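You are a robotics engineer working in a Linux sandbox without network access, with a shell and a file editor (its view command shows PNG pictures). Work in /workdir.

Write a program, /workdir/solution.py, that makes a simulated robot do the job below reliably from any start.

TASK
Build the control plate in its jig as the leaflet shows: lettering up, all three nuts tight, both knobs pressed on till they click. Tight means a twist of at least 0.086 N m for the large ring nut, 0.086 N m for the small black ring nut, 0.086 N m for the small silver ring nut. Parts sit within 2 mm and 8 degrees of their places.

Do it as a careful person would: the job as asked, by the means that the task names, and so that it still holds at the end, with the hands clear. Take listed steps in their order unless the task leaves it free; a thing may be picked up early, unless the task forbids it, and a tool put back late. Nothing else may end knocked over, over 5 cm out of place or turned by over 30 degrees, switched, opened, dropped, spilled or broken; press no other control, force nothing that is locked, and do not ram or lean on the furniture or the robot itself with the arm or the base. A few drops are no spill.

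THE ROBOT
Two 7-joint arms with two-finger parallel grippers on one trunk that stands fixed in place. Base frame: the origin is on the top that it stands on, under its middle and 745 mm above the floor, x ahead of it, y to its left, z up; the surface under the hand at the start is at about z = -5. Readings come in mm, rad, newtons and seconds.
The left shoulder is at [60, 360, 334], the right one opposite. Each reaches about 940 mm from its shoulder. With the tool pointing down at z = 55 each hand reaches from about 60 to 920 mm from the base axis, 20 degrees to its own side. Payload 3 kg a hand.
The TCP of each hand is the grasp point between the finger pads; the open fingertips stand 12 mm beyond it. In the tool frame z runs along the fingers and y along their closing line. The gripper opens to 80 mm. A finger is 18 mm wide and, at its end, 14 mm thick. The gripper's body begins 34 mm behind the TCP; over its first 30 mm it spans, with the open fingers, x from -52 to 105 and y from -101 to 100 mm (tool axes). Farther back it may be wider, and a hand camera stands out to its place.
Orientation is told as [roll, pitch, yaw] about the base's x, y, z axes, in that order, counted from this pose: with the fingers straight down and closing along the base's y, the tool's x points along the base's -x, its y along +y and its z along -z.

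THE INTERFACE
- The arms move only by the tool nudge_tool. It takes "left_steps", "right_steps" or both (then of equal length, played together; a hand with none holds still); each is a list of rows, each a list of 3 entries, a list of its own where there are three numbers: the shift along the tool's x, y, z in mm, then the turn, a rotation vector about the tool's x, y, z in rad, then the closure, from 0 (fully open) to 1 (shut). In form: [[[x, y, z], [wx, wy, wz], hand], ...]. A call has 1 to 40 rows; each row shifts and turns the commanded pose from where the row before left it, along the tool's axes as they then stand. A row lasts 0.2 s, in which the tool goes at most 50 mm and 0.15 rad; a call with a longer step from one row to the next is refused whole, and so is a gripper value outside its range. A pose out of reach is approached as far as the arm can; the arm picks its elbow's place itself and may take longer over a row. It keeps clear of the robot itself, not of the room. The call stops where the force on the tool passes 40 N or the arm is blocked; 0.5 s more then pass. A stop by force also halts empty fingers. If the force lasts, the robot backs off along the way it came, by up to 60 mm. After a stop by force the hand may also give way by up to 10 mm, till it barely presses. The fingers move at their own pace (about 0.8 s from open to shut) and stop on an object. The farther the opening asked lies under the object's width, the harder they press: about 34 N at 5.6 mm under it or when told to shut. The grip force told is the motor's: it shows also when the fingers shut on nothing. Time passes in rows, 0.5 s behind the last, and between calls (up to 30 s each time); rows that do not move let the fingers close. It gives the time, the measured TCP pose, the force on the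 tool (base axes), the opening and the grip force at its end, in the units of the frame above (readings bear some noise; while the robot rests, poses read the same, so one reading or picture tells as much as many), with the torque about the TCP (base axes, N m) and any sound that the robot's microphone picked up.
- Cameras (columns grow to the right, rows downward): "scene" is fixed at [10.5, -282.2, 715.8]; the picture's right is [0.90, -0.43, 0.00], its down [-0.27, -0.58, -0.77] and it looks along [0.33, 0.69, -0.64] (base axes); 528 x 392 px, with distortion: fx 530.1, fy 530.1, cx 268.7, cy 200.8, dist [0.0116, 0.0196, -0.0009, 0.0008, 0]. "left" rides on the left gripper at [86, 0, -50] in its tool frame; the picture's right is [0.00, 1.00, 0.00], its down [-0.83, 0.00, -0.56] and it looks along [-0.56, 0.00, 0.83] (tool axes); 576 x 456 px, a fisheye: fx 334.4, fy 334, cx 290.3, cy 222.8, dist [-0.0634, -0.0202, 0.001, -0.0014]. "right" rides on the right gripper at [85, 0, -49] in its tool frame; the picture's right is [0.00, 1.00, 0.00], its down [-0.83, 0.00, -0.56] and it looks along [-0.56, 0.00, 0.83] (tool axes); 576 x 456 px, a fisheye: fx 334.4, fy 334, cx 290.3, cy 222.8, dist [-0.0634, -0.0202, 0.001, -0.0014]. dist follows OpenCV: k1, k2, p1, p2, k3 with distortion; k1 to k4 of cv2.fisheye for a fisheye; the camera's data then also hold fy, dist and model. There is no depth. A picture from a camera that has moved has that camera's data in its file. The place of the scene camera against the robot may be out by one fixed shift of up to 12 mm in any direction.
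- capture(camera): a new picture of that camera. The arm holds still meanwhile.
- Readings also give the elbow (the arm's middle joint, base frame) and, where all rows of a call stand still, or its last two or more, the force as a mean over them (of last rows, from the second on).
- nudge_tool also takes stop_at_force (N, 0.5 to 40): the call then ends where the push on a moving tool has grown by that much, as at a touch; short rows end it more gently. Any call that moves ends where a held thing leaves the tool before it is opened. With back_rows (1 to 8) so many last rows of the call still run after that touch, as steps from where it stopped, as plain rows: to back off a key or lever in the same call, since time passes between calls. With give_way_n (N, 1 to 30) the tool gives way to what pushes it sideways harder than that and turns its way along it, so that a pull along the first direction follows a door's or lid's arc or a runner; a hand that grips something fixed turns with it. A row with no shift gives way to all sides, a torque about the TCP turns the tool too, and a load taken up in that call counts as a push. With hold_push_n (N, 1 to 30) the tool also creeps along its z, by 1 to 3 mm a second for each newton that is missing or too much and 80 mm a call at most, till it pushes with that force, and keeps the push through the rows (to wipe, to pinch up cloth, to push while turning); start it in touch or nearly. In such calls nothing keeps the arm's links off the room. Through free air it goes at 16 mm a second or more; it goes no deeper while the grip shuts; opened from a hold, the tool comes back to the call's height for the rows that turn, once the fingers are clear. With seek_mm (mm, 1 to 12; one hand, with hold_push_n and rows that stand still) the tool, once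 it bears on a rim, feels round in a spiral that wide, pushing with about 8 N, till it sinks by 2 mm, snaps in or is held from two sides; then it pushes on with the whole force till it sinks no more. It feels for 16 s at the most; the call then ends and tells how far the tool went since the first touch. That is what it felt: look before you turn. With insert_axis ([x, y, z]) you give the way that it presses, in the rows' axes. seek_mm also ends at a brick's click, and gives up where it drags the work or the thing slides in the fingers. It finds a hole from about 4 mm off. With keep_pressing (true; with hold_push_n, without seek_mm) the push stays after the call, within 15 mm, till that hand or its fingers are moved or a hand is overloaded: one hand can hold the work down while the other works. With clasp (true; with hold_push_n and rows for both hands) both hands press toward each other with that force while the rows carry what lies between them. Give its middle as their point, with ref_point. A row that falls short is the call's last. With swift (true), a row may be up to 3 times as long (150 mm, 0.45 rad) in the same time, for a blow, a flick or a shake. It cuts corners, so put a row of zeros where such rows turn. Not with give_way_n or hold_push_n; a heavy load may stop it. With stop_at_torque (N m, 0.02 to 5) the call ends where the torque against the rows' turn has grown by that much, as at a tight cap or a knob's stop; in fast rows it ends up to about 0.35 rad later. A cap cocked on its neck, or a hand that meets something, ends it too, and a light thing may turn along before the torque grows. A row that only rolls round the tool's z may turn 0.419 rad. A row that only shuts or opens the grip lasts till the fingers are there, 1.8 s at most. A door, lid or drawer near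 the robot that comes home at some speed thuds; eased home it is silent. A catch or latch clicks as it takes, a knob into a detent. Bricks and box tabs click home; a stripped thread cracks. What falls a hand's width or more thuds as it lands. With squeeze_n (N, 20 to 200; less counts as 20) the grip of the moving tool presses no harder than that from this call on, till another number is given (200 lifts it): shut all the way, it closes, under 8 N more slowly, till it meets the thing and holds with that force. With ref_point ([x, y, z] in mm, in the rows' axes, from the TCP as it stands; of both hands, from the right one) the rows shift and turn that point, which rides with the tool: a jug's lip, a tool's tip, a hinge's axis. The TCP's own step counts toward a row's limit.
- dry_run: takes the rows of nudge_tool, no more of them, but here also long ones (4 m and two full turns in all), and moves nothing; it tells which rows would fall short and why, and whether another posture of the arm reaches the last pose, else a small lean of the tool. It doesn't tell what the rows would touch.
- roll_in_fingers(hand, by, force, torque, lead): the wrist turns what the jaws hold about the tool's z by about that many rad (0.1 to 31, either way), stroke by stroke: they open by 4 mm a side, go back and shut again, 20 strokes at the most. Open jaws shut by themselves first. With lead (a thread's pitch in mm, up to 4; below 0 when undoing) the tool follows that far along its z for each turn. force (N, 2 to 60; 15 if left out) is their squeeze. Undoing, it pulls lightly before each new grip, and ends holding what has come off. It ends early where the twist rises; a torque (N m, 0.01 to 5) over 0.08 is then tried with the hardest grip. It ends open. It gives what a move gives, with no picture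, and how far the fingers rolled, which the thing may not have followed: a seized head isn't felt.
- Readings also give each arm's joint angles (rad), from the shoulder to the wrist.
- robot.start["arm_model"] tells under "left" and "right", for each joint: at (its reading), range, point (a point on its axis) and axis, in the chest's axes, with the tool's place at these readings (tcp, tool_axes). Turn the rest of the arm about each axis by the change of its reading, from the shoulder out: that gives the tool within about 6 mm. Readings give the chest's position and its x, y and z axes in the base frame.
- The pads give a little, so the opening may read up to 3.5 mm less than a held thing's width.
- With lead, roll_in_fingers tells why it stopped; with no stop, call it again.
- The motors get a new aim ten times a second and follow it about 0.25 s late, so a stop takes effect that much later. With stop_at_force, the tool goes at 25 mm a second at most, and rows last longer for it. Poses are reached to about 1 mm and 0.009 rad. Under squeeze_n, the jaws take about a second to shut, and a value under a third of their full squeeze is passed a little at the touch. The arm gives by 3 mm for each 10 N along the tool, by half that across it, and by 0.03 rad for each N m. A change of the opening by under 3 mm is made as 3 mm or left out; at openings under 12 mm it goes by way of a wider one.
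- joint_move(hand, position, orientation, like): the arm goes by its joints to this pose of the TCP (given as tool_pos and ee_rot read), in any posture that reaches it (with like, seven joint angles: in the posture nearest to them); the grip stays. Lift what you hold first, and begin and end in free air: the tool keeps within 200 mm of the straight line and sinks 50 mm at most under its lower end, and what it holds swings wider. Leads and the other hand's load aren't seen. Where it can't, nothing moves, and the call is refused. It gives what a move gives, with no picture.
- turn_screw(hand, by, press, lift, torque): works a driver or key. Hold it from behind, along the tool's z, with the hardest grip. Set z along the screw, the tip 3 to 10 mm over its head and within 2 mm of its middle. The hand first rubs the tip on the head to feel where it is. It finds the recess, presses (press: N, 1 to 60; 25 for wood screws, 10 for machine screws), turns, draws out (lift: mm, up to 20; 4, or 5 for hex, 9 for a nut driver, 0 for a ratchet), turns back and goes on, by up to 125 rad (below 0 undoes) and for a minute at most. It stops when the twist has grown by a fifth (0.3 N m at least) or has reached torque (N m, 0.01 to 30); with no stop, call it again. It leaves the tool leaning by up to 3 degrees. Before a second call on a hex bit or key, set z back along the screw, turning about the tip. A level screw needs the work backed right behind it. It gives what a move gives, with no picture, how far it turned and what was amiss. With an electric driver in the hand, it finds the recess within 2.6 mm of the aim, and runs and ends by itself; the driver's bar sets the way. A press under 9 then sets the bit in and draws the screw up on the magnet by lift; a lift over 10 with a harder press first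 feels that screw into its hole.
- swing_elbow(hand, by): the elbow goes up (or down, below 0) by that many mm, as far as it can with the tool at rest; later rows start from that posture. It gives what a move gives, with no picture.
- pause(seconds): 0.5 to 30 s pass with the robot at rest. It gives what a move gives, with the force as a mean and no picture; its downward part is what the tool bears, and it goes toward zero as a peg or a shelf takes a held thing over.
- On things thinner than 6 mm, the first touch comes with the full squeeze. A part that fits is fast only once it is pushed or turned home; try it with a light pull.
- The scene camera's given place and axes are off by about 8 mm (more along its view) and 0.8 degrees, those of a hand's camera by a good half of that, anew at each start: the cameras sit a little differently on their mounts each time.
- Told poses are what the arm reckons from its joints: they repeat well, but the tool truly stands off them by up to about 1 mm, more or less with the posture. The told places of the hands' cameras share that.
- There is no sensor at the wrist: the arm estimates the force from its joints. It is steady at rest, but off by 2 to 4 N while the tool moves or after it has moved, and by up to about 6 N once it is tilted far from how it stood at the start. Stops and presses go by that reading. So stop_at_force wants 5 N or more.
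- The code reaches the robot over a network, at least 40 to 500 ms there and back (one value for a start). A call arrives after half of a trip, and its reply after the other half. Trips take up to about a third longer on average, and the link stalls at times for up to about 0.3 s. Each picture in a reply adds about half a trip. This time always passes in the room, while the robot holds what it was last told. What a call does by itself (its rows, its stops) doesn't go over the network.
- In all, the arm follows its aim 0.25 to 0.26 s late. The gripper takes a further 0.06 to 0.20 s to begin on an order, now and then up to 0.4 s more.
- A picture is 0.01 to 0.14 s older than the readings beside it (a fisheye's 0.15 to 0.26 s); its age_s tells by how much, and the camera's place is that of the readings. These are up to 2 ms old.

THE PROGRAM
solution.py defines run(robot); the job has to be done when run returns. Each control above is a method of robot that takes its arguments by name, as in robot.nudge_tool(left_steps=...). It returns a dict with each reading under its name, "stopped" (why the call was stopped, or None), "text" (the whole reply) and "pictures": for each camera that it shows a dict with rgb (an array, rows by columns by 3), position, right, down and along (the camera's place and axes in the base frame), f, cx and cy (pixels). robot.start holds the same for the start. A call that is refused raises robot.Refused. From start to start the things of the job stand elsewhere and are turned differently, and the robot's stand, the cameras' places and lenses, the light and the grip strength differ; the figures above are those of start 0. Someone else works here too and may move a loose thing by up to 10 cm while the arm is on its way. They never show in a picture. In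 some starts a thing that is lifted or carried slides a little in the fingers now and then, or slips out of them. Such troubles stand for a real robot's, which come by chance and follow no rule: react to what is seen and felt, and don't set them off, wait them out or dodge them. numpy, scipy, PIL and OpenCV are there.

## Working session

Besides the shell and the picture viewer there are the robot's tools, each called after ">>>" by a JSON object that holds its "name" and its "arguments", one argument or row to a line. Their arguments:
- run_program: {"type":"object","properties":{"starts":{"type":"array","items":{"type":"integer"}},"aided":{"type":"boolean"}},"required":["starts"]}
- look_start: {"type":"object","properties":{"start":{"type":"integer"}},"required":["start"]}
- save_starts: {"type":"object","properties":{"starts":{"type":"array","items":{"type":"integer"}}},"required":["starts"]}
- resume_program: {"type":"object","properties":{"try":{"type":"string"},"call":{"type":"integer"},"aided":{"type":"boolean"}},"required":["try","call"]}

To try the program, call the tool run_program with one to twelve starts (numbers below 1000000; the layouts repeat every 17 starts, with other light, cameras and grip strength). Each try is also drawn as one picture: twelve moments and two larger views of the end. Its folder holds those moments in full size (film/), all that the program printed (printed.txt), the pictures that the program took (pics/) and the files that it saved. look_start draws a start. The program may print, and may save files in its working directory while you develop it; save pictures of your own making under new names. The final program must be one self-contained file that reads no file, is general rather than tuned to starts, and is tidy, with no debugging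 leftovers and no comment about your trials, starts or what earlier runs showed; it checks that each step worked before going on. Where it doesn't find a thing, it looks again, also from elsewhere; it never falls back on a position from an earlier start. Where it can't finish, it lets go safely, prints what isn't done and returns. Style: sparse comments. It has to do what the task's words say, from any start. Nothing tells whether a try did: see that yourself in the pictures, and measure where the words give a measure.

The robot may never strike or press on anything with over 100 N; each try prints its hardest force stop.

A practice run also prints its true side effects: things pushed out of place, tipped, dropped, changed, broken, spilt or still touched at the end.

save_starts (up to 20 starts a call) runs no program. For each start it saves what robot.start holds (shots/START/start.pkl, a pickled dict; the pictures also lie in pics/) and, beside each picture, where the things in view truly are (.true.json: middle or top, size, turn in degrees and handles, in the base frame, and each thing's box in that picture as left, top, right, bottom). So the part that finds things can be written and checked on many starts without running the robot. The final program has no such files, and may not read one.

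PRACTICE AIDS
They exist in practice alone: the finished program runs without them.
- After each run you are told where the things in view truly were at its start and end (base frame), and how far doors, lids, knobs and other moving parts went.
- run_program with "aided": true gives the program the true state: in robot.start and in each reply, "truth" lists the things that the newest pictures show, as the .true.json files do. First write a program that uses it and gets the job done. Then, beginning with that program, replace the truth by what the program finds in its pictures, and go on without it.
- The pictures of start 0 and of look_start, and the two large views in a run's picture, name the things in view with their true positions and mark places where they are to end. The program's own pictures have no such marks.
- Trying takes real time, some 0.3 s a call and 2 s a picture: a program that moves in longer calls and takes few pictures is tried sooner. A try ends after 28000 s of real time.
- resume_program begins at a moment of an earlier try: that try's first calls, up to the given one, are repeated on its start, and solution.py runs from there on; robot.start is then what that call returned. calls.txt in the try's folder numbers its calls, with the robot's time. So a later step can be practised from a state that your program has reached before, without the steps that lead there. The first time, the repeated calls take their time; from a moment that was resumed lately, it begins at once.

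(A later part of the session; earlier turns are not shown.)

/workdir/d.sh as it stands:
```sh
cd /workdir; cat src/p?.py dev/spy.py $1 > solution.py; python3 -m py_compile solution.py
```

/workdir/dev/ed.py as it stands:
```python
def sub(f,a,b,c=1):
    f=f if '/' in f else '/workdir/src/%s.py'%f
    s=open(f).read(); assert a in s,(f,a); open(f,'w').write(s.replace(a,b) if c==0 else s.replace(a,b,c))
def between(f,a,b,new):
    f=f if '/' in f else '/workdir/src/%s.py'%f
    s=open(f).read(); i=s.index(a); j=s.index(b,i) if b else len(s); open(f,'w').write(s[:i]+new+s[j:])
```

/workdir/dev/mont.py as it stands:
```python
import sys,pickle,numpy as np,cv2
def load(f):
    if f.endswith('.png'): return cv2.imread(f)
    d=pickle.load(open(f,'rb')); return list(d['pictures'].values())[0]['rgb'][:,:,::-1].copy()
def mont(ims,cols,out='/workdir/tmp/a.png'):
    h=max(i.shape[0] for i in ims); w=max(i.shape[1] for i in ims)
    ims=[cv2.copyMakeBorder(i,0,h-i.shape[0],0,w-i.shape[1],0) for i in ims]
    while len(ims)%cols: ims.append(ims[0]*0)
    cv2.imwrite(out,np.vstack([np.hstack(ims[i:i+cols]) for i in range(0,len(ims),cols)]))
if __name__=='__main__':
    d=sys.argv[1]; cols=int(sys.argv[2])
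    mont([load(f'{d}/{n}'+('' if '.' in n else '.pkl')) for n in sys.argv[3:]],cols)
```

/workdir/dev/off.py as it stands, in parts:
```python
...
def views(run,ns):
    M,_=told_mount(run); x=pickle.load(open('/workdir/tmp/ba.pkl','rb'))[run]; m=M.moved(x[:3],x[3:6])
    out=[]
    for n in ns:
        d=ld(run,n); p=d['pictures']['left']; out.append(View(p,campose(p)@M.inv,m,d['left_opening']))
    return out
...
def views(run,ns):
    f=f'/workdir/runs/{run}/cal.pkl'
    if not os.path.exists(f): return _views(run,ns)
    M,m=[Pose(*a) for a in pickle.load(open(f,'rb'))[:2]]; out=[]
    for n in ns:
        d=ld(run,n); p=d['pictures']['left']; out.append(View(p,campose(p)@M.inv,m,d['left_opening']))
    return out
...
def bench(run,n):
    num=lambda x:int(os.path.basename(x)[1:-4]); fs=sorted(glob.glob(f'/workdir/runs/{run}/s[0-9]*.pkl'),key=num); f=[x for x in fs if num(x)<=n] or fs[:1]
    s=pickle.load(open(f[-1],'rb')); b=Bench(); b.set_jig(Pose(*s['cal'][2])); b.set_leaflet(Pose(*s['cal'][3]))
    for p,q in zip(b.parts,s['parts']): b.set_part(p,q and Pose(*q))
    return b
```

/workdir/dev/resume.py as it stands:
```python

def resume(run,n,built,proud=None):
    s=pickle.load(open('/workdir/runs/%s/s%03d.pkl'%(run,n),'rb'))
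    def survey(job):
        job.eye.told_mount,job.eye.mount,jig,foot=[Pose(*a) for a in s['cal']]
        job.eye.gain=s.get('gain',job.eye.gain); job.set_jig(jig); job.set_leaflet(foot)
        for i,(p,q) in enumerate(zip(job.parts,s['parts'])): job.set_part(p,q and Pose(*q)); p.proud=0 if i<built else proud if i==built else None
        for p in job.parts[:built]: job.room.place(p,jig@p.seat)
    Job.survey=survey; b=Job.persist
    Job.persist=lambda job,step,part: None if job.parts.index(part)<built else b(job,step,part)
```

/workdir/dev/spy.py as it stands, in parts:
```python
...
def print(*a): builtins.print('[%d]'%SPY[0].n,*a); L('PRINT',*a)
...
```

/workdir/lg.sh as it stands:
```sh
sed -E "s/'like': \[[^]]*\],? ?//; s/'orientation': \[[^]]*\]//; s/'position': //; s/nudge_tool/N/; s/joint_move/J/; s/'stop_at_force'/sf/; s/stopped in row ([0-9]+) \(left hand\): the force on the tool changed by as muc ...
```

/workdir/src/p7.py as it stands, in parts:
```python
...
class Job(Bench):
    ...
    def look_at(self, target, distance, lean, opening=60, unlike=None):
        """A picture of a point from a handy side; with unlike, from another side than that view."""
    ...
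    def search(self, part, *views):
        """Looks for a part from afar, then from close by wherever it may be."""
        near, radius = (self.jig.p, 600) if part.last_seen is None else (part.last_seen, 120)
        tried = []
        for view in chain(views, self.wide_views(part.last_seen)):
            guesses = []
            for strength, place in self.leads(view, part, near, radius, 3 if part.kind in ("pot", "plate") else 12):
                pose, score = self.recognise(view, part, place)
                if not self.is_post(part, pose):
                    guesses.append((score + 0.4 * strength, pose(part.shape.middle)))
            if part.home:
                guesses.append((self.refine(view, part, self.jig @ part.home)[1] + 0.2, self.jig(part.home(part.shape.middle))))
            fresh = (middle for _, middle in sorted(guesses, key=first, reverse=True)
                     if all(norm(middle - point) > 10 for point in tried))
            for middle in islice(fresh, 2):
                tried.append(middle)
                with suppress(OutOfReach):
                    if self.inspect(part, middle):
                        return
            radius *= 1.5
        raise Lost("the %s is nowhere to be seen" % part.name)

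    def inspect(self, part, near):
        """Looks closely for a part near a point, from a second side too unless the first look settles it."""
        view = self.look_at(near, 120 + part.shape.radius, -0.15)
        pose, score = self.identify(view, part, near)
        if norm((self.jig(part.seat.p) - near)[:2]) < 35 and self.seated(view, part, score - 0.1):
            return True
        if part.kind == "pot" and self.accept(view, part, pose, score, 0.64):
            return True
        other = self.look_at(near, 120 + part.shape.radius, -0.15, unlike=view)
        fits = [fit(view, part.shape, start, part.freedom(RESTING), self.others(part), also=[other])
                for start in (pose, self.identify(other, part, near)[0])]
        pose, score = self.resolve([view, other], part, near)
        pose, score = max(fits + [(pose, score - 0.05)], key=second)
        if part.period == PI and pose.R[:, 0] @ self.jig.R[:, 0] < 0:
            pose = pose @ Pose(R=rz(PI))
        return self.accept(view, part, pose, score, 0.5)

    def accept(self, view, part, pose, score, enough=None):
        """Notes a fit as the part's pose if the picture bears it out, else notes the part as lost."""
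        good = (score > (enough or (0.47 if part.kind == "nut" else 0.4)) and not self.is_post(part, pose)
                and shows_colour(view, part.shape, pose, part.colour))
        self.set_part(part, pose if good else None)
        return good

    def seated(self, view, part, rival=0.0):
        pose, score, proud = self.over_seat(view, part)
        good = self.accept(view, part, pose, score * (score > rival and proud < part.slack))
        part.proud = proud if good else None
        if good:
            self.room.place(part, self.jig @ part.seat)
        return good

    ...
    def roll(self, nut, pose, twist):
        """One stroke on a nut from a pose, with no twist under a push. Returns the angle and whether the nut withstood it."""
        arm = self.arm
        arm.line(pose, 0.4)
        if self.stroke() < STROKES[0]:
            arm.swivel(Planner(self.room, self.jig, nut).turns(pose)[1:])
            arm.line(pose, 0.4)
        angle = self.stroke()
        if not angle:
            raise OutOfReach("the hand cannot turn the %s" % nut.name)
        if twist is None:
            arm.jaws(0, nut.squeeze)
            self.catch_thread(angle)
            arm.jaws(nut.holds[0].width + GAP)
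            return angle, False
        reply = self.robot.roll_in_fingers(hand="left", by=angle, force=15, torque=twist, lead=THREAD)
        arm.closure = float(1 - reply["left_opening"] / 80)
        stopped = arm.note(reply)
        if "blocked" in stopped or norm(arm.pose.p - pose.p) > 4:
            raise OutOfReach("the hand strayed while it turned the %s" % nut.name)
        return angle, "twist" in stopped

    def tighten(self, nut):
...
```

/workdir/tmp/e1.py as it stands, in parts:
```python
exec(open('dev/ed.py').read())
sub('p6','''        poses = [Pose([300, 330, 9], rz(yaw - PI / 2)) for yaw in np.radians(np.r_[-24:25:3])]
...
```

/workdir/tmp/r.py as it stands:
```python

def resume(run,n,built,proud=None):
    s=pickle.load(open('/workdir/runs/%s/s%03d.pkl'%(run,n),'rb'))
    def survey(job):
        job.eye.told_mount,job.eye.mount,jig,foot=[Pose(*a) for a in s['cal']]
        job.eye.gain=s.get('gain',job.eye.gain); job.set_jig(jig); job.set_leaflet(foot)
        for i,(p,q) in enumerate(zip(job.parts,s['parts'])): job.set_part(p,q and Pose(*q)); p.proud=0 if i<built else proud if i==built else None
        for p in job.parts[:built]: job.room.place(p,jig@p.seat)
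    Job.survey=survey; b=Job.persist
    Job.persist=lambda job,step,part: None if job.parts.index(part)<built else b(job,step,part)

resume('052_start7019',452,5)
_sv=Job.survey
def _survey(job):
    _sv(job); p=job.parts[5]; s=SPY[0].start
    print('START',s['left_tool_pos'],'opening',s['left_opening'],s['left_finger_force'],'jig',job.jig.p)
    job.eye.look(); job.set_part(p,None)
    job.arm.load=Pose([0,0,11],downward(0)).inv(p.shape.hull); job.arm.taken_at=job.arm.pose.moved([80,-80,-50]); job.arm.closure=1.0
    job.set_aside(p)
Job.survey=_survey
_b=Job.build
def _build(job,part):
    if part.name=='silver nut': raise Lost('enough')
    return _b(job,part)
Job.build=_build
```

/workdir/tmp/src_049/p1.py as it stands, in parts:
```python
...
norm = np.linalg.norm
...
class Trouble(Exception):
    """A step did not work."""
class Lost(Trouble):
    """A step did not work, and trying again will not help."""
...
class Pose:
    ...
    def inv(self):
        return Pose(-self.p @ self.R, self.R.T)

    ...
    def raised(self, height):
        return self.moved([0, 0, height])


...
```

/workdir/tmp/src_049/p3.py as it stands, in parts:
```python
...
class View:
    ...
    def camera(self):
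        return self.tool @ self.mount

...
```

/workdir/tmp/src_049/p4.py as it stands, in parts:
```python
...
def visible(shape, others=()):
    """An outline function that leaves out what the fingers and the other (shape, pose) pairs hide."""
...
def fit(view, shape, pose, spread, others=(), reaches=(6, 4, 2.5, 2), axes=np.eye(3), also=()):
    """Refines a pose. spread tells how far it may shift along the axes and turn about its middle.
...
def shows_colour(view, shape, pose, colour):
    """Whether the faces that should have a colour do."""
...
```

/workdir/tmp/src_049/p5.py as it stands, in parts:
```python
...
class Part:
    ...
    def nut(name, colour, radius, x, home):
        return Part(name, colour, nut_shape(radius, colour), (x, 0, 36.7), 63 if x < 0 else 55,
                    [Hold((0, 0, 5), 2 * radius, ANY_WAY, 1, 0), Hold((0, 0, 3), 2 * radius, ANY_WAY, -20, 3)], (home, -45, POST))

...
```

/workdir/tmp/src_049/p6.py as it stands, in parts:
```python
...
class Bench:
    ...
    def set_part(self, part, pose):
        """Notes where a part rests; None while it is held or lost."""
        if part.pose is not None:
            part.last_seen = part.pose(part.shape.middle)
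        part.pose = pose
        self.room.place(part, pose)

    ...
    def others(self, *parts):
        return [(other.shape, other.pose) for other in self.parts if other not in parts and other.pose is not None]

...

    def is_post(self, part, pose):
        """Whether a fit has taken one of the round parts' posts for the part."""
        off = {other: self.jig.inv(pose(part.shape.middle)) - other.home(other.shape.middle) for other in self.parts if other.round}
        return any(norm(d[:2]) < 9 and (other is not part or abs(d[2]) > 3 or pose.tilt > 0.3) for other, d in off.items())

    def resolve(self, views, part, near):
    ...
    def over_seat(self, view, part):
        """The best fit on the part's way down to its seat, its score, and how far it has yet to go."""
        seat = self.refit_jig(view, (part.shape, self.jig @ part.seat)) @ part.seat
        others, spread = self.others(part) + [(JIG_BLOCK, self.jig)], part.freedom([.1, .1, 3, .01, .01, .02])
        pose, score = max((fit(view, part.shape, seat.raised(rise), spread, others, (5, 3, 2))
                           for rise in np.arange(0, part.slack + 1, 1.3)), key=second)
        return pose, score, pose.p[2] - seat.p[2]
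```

```bash
cd /workdir && sh lg.sh 053_start7019 | cut -c1-200 | sed -E 's/ q \[.*//' | head -50; ls runs/053_start7019/pics; python3 - <<'E'
import glob,numpy as np,cv2
t=[cv2.imread(f) for f in sorted(glob.glob('/workdir/runs/053_start7019/pics/*left.png'))]
print(len(t))
t=t[-5:-1]
cv2.imwrite('/workdir/tmp/m.png',np.vstack([np.hstack(t[:2]),np.hstack(t[2:4])]))
E
cat dev/off.py | head -40
```

```text
   ## PRINT START [315.4,421.9,74.4] opening 4.9 25.5 jig [315.247 421.093   9.269]
3 N {'squeeze_n': 200,'l': (2,[0,0,0],[0,0,0],0.78)} ->t 1493.7 p [315.4,421.9,74.3] [-0.002,0.003,-0.789] F [0.7,0.7,0.5] T 0.37 w 17.6 0.1
5 N {sf: 12,'l': (8,[-0.0,0.0,-30.0],[0.0,0.0,0.0],0.78)} ->t 1496.1 p [315.1,421.3,103.6] [-0.002,0.001,-0.789] F [1.6,0.0,-1.0] T 0.09 w 17.6 0.1
6 J {[353.493,395.018,152.945],} ->t 1498.7 p [353.7,395.0,152.9] [-0.185,0.098,-0.182] F [0.7,0.2,-2.2] T 0.26 w 17.6 0.2
7 J {[351.733,442.877,198.532],} ->t 1500.7 p [351.8,442.6,198.5] [0.0,0.347,0.525] F [0.0,-1.9,-2.0] T 0.35 w 17.6 0.0
8 N {'squeeze_n': 200,'l': (2,[0,0,0],[0,0,0],0.0)} ->t 1502.4 p [351.8,442.6,198.3] [0.0,0.347,0.525] F [0.8,-1.1,-2.3] T 0.37 w 79.9 0.0
10 N {'squeeze_n': 200,'l': (2,[0,0,0],[0,0,0],0.25)} ->t 1507.9 p [351.8,442.6,198.4] [0.0,0.347,0.525] F [0.7,-1.0,-2.2] T 0.37 w 59.9 0.0
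11 J {[453.83,507.524,167.285],} ->t 1510.2 p [453.9,507.8,166.7] [-0.48,-0.154,0.979] F [0.2,0.0,1.9] T 0.23 w 59.9 0.0
12 J {[276.359,518.82,102.479],} ->t 1512.4 p [276.1,519.3,102.2] [-0.002,-0.152,1.572] F [1.5,1.5,-0.1] T 0.25 w 59.9 0.0
14 N {sf: 12,'l': (5,[2.7,-0.1,16.4],[-0.001,0.001,0.0],0.25)} ->t 1514.3 p [276.5,518.6,85.3] [-0.002,-0.15,1.574] F [0.0,1.7,-0.5] T 0.39 w 59.9 0.1
17 N {sf: 12,'l': (5,[-2.5,-0.0,-16.8],[0.0,0.0,0.0],0.25)} ->t 1517.7 p [276.3,518.3,103.1] [-0.002,-0.152,1.573] F [0.8,1.4,-0.1] T 0.17 w 59.9 0.0
18 J {[346.312,566.969,134.339],} ->t 1519.2 p [347.0,567.1,134.7] [-0.103,-0.227,1.447] F [1.1,2.6,1.1] T 0.13 w 59.9 0.0
19 J {[312.265,536.237,108.158],} ->t 1521.1 p [311.7,535.9,107.7] [0.04,-0.117,0.588] F [0.6,1.9,-0.4] T 0.12 w 59.9 0.0
20 J {[294.081,509.555,104.993],} ->t 1522.8 p [294.4,509.8,104.6] [0.031,-0.081,-0.257] F [0.5,0.4,-0.5] T 0.29 w 59.9 0.0
21 J {[294.501,487.397,102.479],} ->t 1524.0 p [294.2,487.0,102.3] [0.002,-0.145,-0.529] F [1.1,0.3,-0.1] T 0.12 w 59.9 0.0
23 N {sf: 12,'l': (5,[2.5,0.2,16.5],[0.0,-0.002,-0.002],0.25)} ->t 1525.8 p [294.4,487.2,86.5] [-0.002,-0.155,-0.524] F [1.1,0.5,0.1] T 0.4 w 59.9 0.0
   ## resolve [15,24] 0.58 [273.7 499.7  13.4] tilt 91
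   ## seen black nut c15 0.53 [273.7 499.7  13.4] yaw -91.9 tilt 90.6 TRUE [316.0,421.0,55.0] y-84.0 t180 [52.0,58.0]
   ## PRINT Stopped: the hand cannot get at the black nut. Not fitted: black nut,silver nut,black knob,cream knob.
26 N {sf: 12,'l': (5,[-2.5,-0.0,-16.3],[0.0,0.0,0.0],0.25)} ->t 1533.6 p [295.0,487.6,102.8] [-0.002,-0.155,-0.524] F [0.5,0.7,0.2] T 0.12 w 59.9 0.1
27 J {[358.822,462.983,111.791],} ->t 1536.2 p [358.5,462.5,112.2] [0.094,-0.258,-0.623] F [-0.5,0.2,-0.1] T 0.25 w 59.9 0.0
28 J {[516.596,483.434,177.866],} ->t 1538.3 p [516.9,483.7,177.6] [0.045,-0.599,-0.478] F [0.1,0.8,1.9] T 0.14 w 59.9 0.1
29 J {[526.778,420.758,308.28],} ->t 1540.3 p [526.8,420.6,308.8] [-0.199,-0.311,-0.337] F [0.5,-0.6,1.3] T 0.13 w 59.9 0.1
30 J {[400.0,330.0,340.0],} ->t 1542.5 p [400.2,329.8,340.3] [0.0,0.6,0.0] F [1.2,0.3,-3.4] T 0.2 w 59.9 0.1
   ## PRINT real 42 s
848_left.json
848_left.png
849_left.json
849_left.png
856_left.json
856_left.png
862_left.json
862_left.png
871_left.json
871_left.png
878_left.json
878_left.png
6
import pickle,glob,sys,re,os,time
sys.path.insert(0,'/workdir/dev')
from mont import mont
for f in sorted(glob.glob('/workdir/src/p*.py')): exec(compile(open(f).read(),f,'exec'))
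np.set_printoptions(precision=3,suppress=True,linewidth=200)
def ld(run,n): return pickle.load(open(f'/workdir/runs/{run}/c{n:03d}.pkl','rb'))
def caps(run): return sorted(int(os.path.basename(f)[1:-4]) for f in glob.glob(f'/workdir/runs/{run}/c[0-9]*.pkl'))
def campose(p): return Pose(p['position'],Rotation.from_matrix(np.array([p['right'],p['down'],p['along']]).T).as_matrix())
@lru_cache(None)
def told_mount(run):
    M=[told_pose(d,'left').inv@campose(d['pictures']['left']) for d in (ld(run,n) for n in caps(run)[:20]) if 'left' in d['pictures']]
    return Pose(np.mean([m.p for m in M],0),Rotation.from_matrix([m.R for m in M]).mean().as_matrix()),M
def draw(view,items,crop=None,k=3,gamma=.7):
    """items: list of point arrays in camera frame"""
    uvs=[view.pixels(p) for p in items]
    if crop is None:
        a=np.vstack(uvs); lo=np.maximum(a.min(0)-15,0).astype(int); hi=np.minimum(a.max(0)+15,[576,456]).astype(int)
    else: lo,hi=np.array(crop[:2]),np.array(crop[2:])
    im=view.rgb[lo[1]:hi[1],lo[0]:hi[0],::-1]; im=(255*np.clip(im/255.,0,1)**gamma).astype('uint8')
    if k>20: k=k/max(im.shape[:2])
    im=cv2.resize(im,None,fx=k,fy=k,interpolation=cv2.INTER_CUBIC)
    for uv,c in zip(uvs,[(255,0,255),(255,255,0),(0,0,255),(0,255,0)]*5):
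        for u in (uv-lo+.5)*k-.5: cv2.circle(im,(int(round(u[0])),int(round(u[1]))),1,c,-1)
    return im
def views(run,ns):
    M,_=told_mount(run); x=pickle.load(open('/workdir/tmp/ba.pkl','rb'))[run]; m=M.moved(x[:3],x[3:6])
    out=[]
    for n in ns:
        d=ld(run,n); p=d['pictures']['left']; out.append(View(p,campose(p)@M.inv,m,d['left_opening']))
    return out
def tpose(run,name,n=3):
    t={t['name']:t for t in ld(run,n)['truth']}[name]
    return Pose([*t['centre'][:2],t['foot_top_z'][0]],rz(np.radians(t['yaw'])))
def plane(view,pose,u,v,ur,vr,k=12,gamma=.55,o=(0,0,0)):
    U=np.arange(ur[0],ur[1],1/k); V=np.arange(vr[1],vr[0],-1/k)
    P=U[None,:,None]*np.array(u)+V[:,None,None]*np.array(v)+o
    im=view.sample(view.project(pose(P)))[:,:,::-1]; im=np.ascontiguousarray((255*np.clip(im/255,0,1)**gamma).astype('uint8'))
    for a in range(int(np.ceil(ur[0]/5))*5,ur[1],5):
        cv2.putText(im,str(a),(int((a-ur[0])*k),12),0,.4,(255,255,0))
        for b in range(int(np.ceil(vr[0]/5))*5,vr[1],5): cv2.drawMarker(im,(int((a-ur[0])*k),int((vr[1]-b)*k)),(255,0,255),0,5)
```

View /workdir/tmp/m.png

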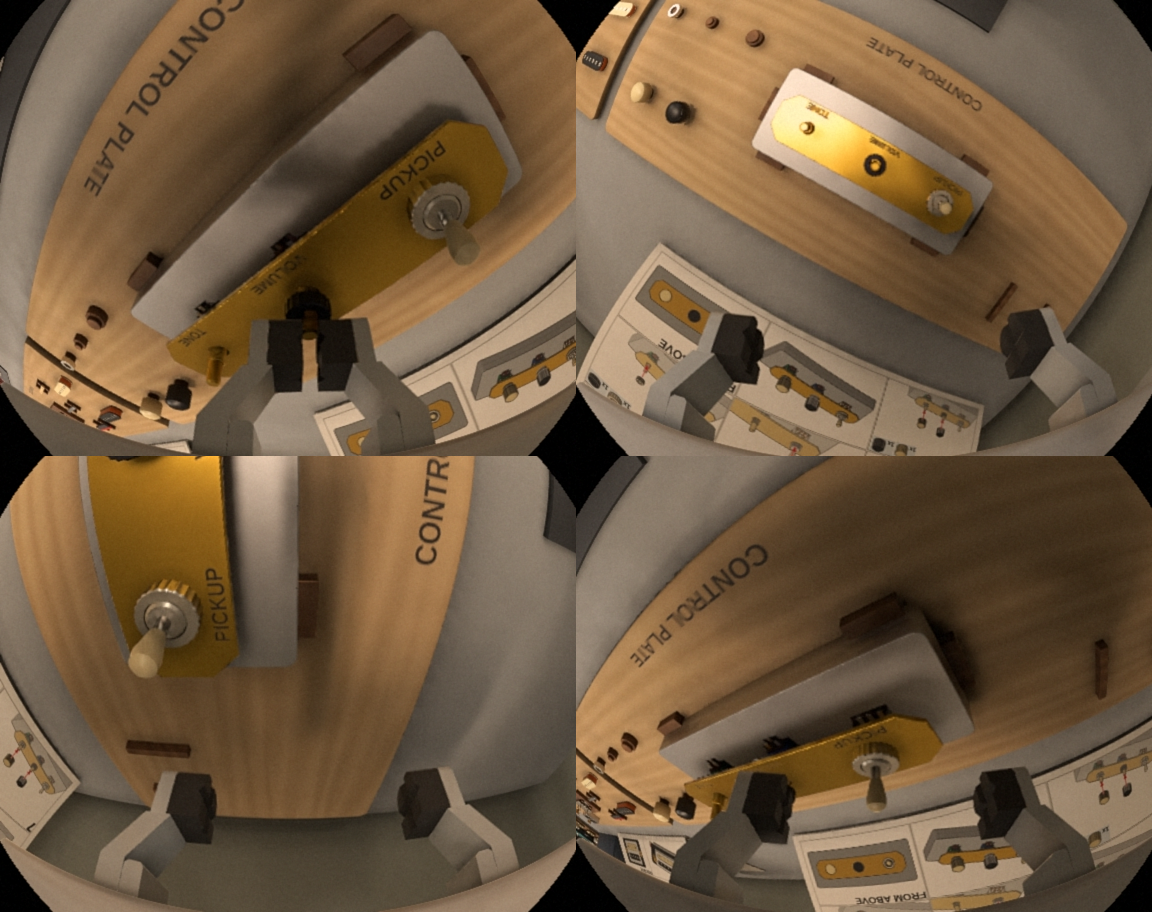

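```bash
cd /workdir && sed -n '40,100p' dev/off.py; nproc; grep -a -h "roll_in_fingers" runs/04[5-9]*/log.txt | sed -E 's/.* w ([0-9.]+) .*/\1/' | awk '{printf "%.0f\n",$1}' | sort -n | uniq -c; grep -a -h "roll_in_fingers" runs/04[5-9]*/log.txt | grep -a twist | sed -E 's/.* w ([0-9.]+) .*/\1/' | awk '{printf "%.0f\n",$1}' | sort -n | uniq -c
```

```text
        for b in range(int(np.ceil(vr[0]/5))*5,vr[1],5): cv2.drawMarker(im,(int((a-ur[0])*k),int((vr[1]-b)*k)),(255,0,255),0,5)
    for b in range(int(np.ceil(vr[0]/5))*5,vr[1],5): cv2.putText(im,str(b),(0,int((vr[1]-b)*k)),0,.4,(255,255,0))
    return im
_views=views
def views(run,ns):
    f=f'/workdir/runs/{run}/cal.pkl'
    if not os.path.exists(f): return _views(run,ns)
    M,m=[Pose(*a) for a in pickle.load(open(f,'rb'))[:2]]; out=[]
    for n in ns:
        d=ld(run,n); p=d['pictures']['left']; out.append(View(p,campose(p)@M.inv,m,d['left_opening']))
    return out
def jigof(run): return Pose(*pickle.load(open(f'/workdir/runs/{run}/cal.pkl','rb'))[2])
def raw(run,n,crop=(0,0,576,456),k=1,gamma=.7):
    im=list(ld(run,n)['pictures'].values())[0]['rgb'][crop[1]:crop[3],crop[0]:crop[2],::-1]
    return cv2.resize((255*(im/255.)**gamma).astype('uint8'),None,fx=k,fy=k,interpolation=cv2.INTER_CUBIC)
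def events(run): return pickle.load(open(f'/workdir/runs/{run}/ev.pkl','rb'))
PARTS={p.name:p for p in kit()}
def overlay(view,shape,pose,k=450,pad=15):
    seen=view.camera.inv@pose; pts=seen(visible(shape)(view,seen)[0])
    a=view.pixels(pts); lo=np.maximum(a.min(0)-pad,0).astype(int); hi=np.minimum(a.max(0)+pad,[576,456]).astype(int)
    return draw(view,[pts],crop=[*lo,*hi],k=k)
def bench(run,n):
    num=lambda x:int(os.path.basename(x)[1:-4]); fs=sorted(glob.glob(f'/workdir/runs/{run}/s[0-9]*.pkl'),key=num); f=[x for x in fs if num(x)<=n] or fs[:1]
    s=pickle.load(open(f[-1],'rb')); b=Bench(); b.set_jig(Pose(*s['cal'][2])); b.set_leaflet(Pose(*s['cal'][3]))
    for p,q in zip(b.parts,s['parts']): b.set_part(p,q and Pose(*q))
    return b
2
   1523 23
    470 24
    478 28
    501 29
      8 30
     80 23
     65 24
     27 28
     39 29
      6 30
```

```bash
cd /workdir && cat > dev/e11.py <<'E'
exec(open('/workdir/dev/off.py').read())
import collections
res=collections.defaultdict(list)
runs=sorted(os.path.basename(d) for d in glob.glob('/workdir/runs/04[569]_*'))[int(sys.argv[1])::2]
for run in runs:
    log=open(f'/workdir/runs/{run}/log.txt',errors='ignore').read()
    for seen,tests in (('plate',['large nut','black nut','silver nut']),('large nut',['black nut']),('black nut',['silver nut','black knob']),('silver nut',['cream knob'])):
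        n=int(re.findall(r'## seen %s c(\d+)'%seen,log)[-1])
        b=bench(run,n+3); v=views(run,[n])[0]
        for t in tests:
            p=next(p for p in b.parts if p.name==t)
            if len(visible(p.shape,b.others(p))(v,v.camera.inv@b.jig@p.seat)[0])<40: continue
            try: P,s,pr=b.over_seat(v,p)
            except Trouble: continue
            res[t].append((round(s,2),bool(shows_colour(v,p.shape,P,p.colour)),round(pr,1)))
for k,v in res.items(): print(k,len(v),[(float(a),b,float(c)) for a,b,c in sorted(v,reverse=True)[:5]])
E
(python3 dev/e11.py 0 & python3 dev/e11.py 1; wait)
```

```text
large nut 17 [(0.37, True, -0.8), (0.35, True, 2.3), (0.34, True, 2.6), (0.33, True, 2.6), (0.33, True, 2.4)]
black nut 24 [(0.31, False, 2.9), (0.3, False, 2.3), (0.28, True, 0.2), (0.27, False, 4.0), (0.27, False, 3.0)]
silver nut 29 [(0.36, True, 9.0), (0.31, True, 3.5), (0.31, True, -0.8), (0.3, True, 0.1), (0.29, True, 4.0)]
black knob 18 [(0.31, False, 4.8), (0.31, False, 1.7), (0.3, False, 4.6), (0.3, False, 2.1), (0.28, False, 1.8)]
cream knob 18 [(0.34, True, 2.3), (0.29, True, 1.5), (0.27, True, 2.2), (0.26, True, 2.5), (0.26, True, 2.5)]
large nut 18 [(0.45, True, 1.7), (0.44, True, 0.5), (0.38, True, 0.4), (0.36, True, 2.4), (0.34, True, 2.0)]
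black nut 26 [(0.33, False, 2.5), (0.32, False, 0.9), (0.31, False, 0.3), (0.28, False, 2.5), (0.27, False, 5.9)]
silver nut 31 [(0.36, True, 2.6), (0.34, True, 2.9), (0.32, True, 0.0), (0.32, True, -1.2), (0.31, True, 6.8)]
black knob 18 [(0.34, False, 2.0), (0.33, False, 2.0), (0.31, False, 5.4), (0.31, False, 2.9), (0.31, False, 2.2)]
cream knob 18 [(0.35, True, 0.9), (0.31, True, 5.2), (0.3, True, 2.6), (0.3, True, 1.8), (0.27, True, 2.2)]
```

```bash
cd /workdir && python3 - <<'E'
exec(open('dev/ed.py').read())
sub('p6','''    def is_post(self, part, pose):
        """Whether a fit has taken one of the round parts' posts for the part."""
        off = {other: self.jig.inv(pose(part.shape.middle)) - other.home(other.shape.middle) for other in self.parts if other.round}
        return any(norm(d[:2]) < 9 and (other is not part or abs(d[2]) > 3 or pose.tilt > 0.3) for other, d in off.items())
''','''    def is_fixture(self, part, pose):
        """Whether a fit has taken a cleat, a rail or a post for the part."""
        middle = pose(part.shape.middle)
        blocks = [block for name, block in self.room.boxes.items() if "cleats" in name or "rail" in name]
        off = {other: self.jig.inv(middle) - other.home(other.shape.middle) for other in self.parts if other.round}
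        return (any((abs((middle - centre) @ axes) < half).all() for centre, axes, half in blocks) or
                any(norm(d[:2]) < 9 and (other is not part or abs(d[2]) > 3 or pose.tilt > 0.3) for other, d in off.items()))

    def near_seat(self, part, point):
        return norm((self.jig(part.seat.p) - point)[:2]) < 35
''')
sub('p6','''        pose, score = max((fit(view, part.shape, seat.raised(rise), spread, others, (5, 3, 2))
                           for rise in np.arange(0, part.slack + 1, 1.3)), key=second)
''','''        fits = [fit(view, part.shape, seat.raised(rise), spread, others, (5, 3, 2)) for rise in np.arange(0, part.slack + 1, 1.3)]
        pose, score = max(fits, key=lambda f: f[1] + 0.1 * min(0, f[0].p[2] - seat.p[2] + 0.5))
''')
sub('p7','if not self.is_post(part, pose):','if not self.is_fixture(part, pose):')
sub('p7','and not self.is_post(part, pose)','and not self.is_fixture(part, pose)')
sub('p7','if norm((self.jig(part.seat.p) - near)[:2]) < 35 and self.seated','if self.near_seat(part, near) and self.seated')
sub('p7','''        tried = []
        for view in chain(views''','''        if part.round and self.near_seat(part, near) and self.seated(self.look_at(self.jig(part.seat.p), 130, -0.15), part, 0.52):
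            return
        tried = []
        for view in chain(views''')
sub('p7','''        return angle, "twist" in stopped
''','''        if arm.opening < nut.holds[0].width + 4:
            raise Trouble("the fingers missed the %s" % nut.name)
        return angle, "twist" in stopped
''')
E
grep -n is_post src/*.py dev/*.py | head; sh d.sh tmp/r.py; cat > dev/e12.py <<'E'
exec(open('/workdir/dev/off.py').read())
run='049_start5111'; b=bench(run,575); v=views(run,[575])[0]; print(b.over_seat(v,b.parts[5])[1:])
E
python3 dev/e12.py
```

```text
(np.float64(0.6692261047896735), np.float64(3.4515129022964715))
```

>>> {"name": "resume_program", "arguments": {
  "try": "051_start7019",
  "call": 793
}}

```text
start 7019: the program ran to its end; ended at 1886 s after 208 calls; force stops 0; side effects: none; picture: runs/054_start7019/film.png
truly, at the start (base frame, mm): toggle switch middle [267.0, 666.0, 36.0], turned -90.0 degrees; blue volume pot middle [245.0, 464.0, 32.0], turned 52.0 degrees; green tone pot middle [448.0, 477.0, 18.0], turned 10.0 degrees; brass control plate middle [367.0, 620.0, 18.0], turned -90.0 degrees; large ring nut middle [270.0, 281.0, 20.0], turned -90.0 degrees; small black ring nut middle [269.0, 229.0, 20.0], turned -90.0 degrees; black dome knob middle [354.0, 251.0, 26.0], turned -90.0 degrees; small silver ring nut middle [269.0, 177.0, 20.0], turned -90.0 degrees; cream dome knob middle [354.0, 195.0, 26.0], turned -90.0 degrees; double-coil pickup leaflet middle [565.0, -171.0, 129.0], turned -90.0 degrees; alloy jig middle [316.0, 421.0, 19.0], turned -90.0 degrees; control plate leaflet middle [589.0, 476.0, 129.0], turned -91.0 degrees; control plate work board middle [316.0, 421.0, 10.0], turned -90.0 degrees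; bar magnet middle [364.0, -39.0, 19.0], turned -90.0 degrees; black bobbin middle [348.0, 61.0, 16.0], turned -90.0 degrees; steel keeper bar middle [307.0, -39.0, 19.0], turned -90.0 degrees
truly, at the end (base frame, mm): toggle switch middle [316.0, 473.0, 46.0], turned -94.0 degrees; blue volume pot middle [313.0, 421.0, 42.0], turned -93.0 degrees; green tone pot middle [313.0, 370.0, 42.0], turned -90.0 degrees; brass control plate middle [316.0, 421.0, 46.0], turned -91.0 degrees; large ring nut middle [316.0, 473.0, 50.0], turned -111.0 degrees; small black ring nut middle [316.0, 421.0, 50.0], turned -95.0 degrees; black dome knob middle [354.0, 251.0, 26.0], turned -90.0 degrees; small silver ring nut middle [269.0, 177.0, 20.0], turned -90.0 degrees; cream dome knob middle [354.0, 195.0, 26.0], turned -90.0 degrees; alloy jig middle [316.0, 421.0, 19.0], turned -91.0 degrees; control plate leaflet middle [589.0, 476.0, 129.0], turned -91.0 degrees; control plate work board middle [315.0, 421.0, 10.0], turned -90.0 degrees; double-coil pickup leaflet middle [565.0, -171.0, 129.0], turned -90.0 degrees; black bobbin middle [348.0, 61.0, 16.0], turned -90.0 degrees; cream bobbin middle [278.0, 61.0, 16.0], turned -90.0 degrees
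[1] START [315.4, 421.9, 74.4] opening 13.9 22.9 jig [315.247 421.093   9.269]
[201] Stopped: enough. Not fitted: silver nut, black knob, cream knob.
[208] real 640 s
```

```bash
cd /workdir && sh lg.sh 054_start7019 | grep -a "##" | cut -c1-120 | head -8; cat dev/resume.py > tmp/r.py; cat >> tmp/r.py <<'E'

resume('052_start7019',452,5)
_sv=Job.survey
def _survey(job):
    _sv(job); p=job.parts[5]; job.set_part(p,None)
Job.survey=_survey
def _t(job,part): raise Lost('enough')
Job.tighten=_t
E
sh d.sh tmp/r.py
```

```text
   ## PRINT START [315.4,421.9,74.4] opening 13.9 22.9 jig [315.247 421.093   9.269]
   ## jig [-0.3,-0.8,0.3,0.0,0.0,0.2] 0.87
   ## over_seat black nut score 0.72 proud 4.8
   ## seen black nut c8 0.72 [314.6 421.3  51.1] yaw -89.9 tilt 0.2 
   ## jig [-0.4,-0.7,0.4,-0.0,0.0,0.2] 0.89
   ## over_seat black nut score 0.66 proud 4.9
   ## seen black nut c14 0.66 [314.7 421.4  51.3] yaw -89.9 tilt 0.2 
   ## jig [-0.4,-0.5,0.3,-0.0,0.0,0.1] 0.9
```

>>> {"name": "resume_program", "arguments": {
  "try": "051_start7019",
  "call": 524,
  "aided": true
}}

```text
start 7019: the program ran to its end; ended at 2238 s after 554 calls; force stops 0; side effects: none; picture: runs/055_start7019/film.png
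truly, at the start (base frame, mm): toggle switch middle [267.0, 666.0, 36.0], turned -90.0 degrees; blue volume pot middle [245.0, 464.0, 32.0], turned 52.0 degrees; green tone pot middle [448.0, 477.0, 18.0], turned 10.0 degrees; brass control plate middle [367.0, 620.0, 18.0], turned -90.0 degrees; large ring nut middle [270.0, 281.0, 20.0], turned -90.0 degrees; small black ring nut middle [269.0, 229.0, 20.0], turned -90.0 degrees; black dome knob middle [354.0, 251.0, 26.0], turned -90.0 degrees; small silver ring nut middle [269.0, 177.0, 20.0], turned -90.0 degrees; cream dome knob middle [354.0, 195.0, 26.0], turned -90.0 degrees; double-coil pickup leaflet middle [565.0, -171.0, 129.0], turned -90.0 degrees; alloy jig middle [316.0, 421.0, 19.0], turned -90.0 degrees; control plate leaflet middle [589.0, 476.0, 129.0], turned -91.0 degrees; control plate work board middle [316.0, 421.0, 10.0], turned -90.0 degrees; bar magnet middle [364.0, -39.0, 19.0], turned -90.0 degrees; black bobbin middle [348.0, 61.0, 16.0], turned -90.0 degrees; steel keeper bar middle [307.0, -39.0, 19.0], turned -90.0 degrees
truly, at the end (base frame, mm): toggle switch middle [315.0, 473.0, 46.0], turned -93.0 degrees; blue volume pot middle [312.0, 421.0, 42.0], turned -90.0 degrees; green tone pot middle [312.0, 369.0, 42.0], turned -90.0 degrees; brass control plate middle [316.0, 421.0, 46.0], turned -90.0 degrees; large ring nut middle [315.0, 473.0, 50.0], turned -111.0 degrees; small black ring nut middle [278.0, 621.0, 17.0], turned -34.0 degrees; black dome knob middle [354.0, 251.0, 26.0], turned -90.0 degrees; small silver ring nut middle [269.0, 177.0, 20.0], turned -90.0 degrees; cream dome knob middle [354.0, 195.0, 26.0], turned -90.0 degrees; alloy jig middle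 [315.0, 421.0, 19.0], turned -90.0 degrees; control plate leaflet middle [589.0, 476.0, 129.0], turned -91.0 degrees; control plate work board middle [316.0, 421.0, 10.0], turned -90.0 degrees; double-coil pickup leaflet middle [565.0, -171.0, 129.0], turned -90.0 degrees; black bobbin middle [348.0, 61.0, 16.0], turned -90.0 degrees; cream bobbin middle [278.0, 61.0, 16.0], turned -90.0 degrees
[32] Trying again: the fingers met something beside the black nut.
[65] Trying again: the fingers met something beside the black nut.
[173] Trying again: the fingers met something beside the black nut.
[203] Trying again: the fingers met something beside the black nut.
[233] Trying again: the fingers met something beside the black nut.
[263] Trying again: the fingers met something beside the black nut.
[293] Trying again: the fingers met something beside the black nut.
[323] Trying again: the fingers met something beside the black nut.
[352] Trying again: the fingers met something beside the black nut.
[385] Trying again: the fingers met something beside the black nut.
[488] Trying again: a straight move was stopped.
[548] Stopped: the black nut could not be fitted. Not fitted: black nut, silver nut, black knob, cream knob.
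[554] real 3937 s
```

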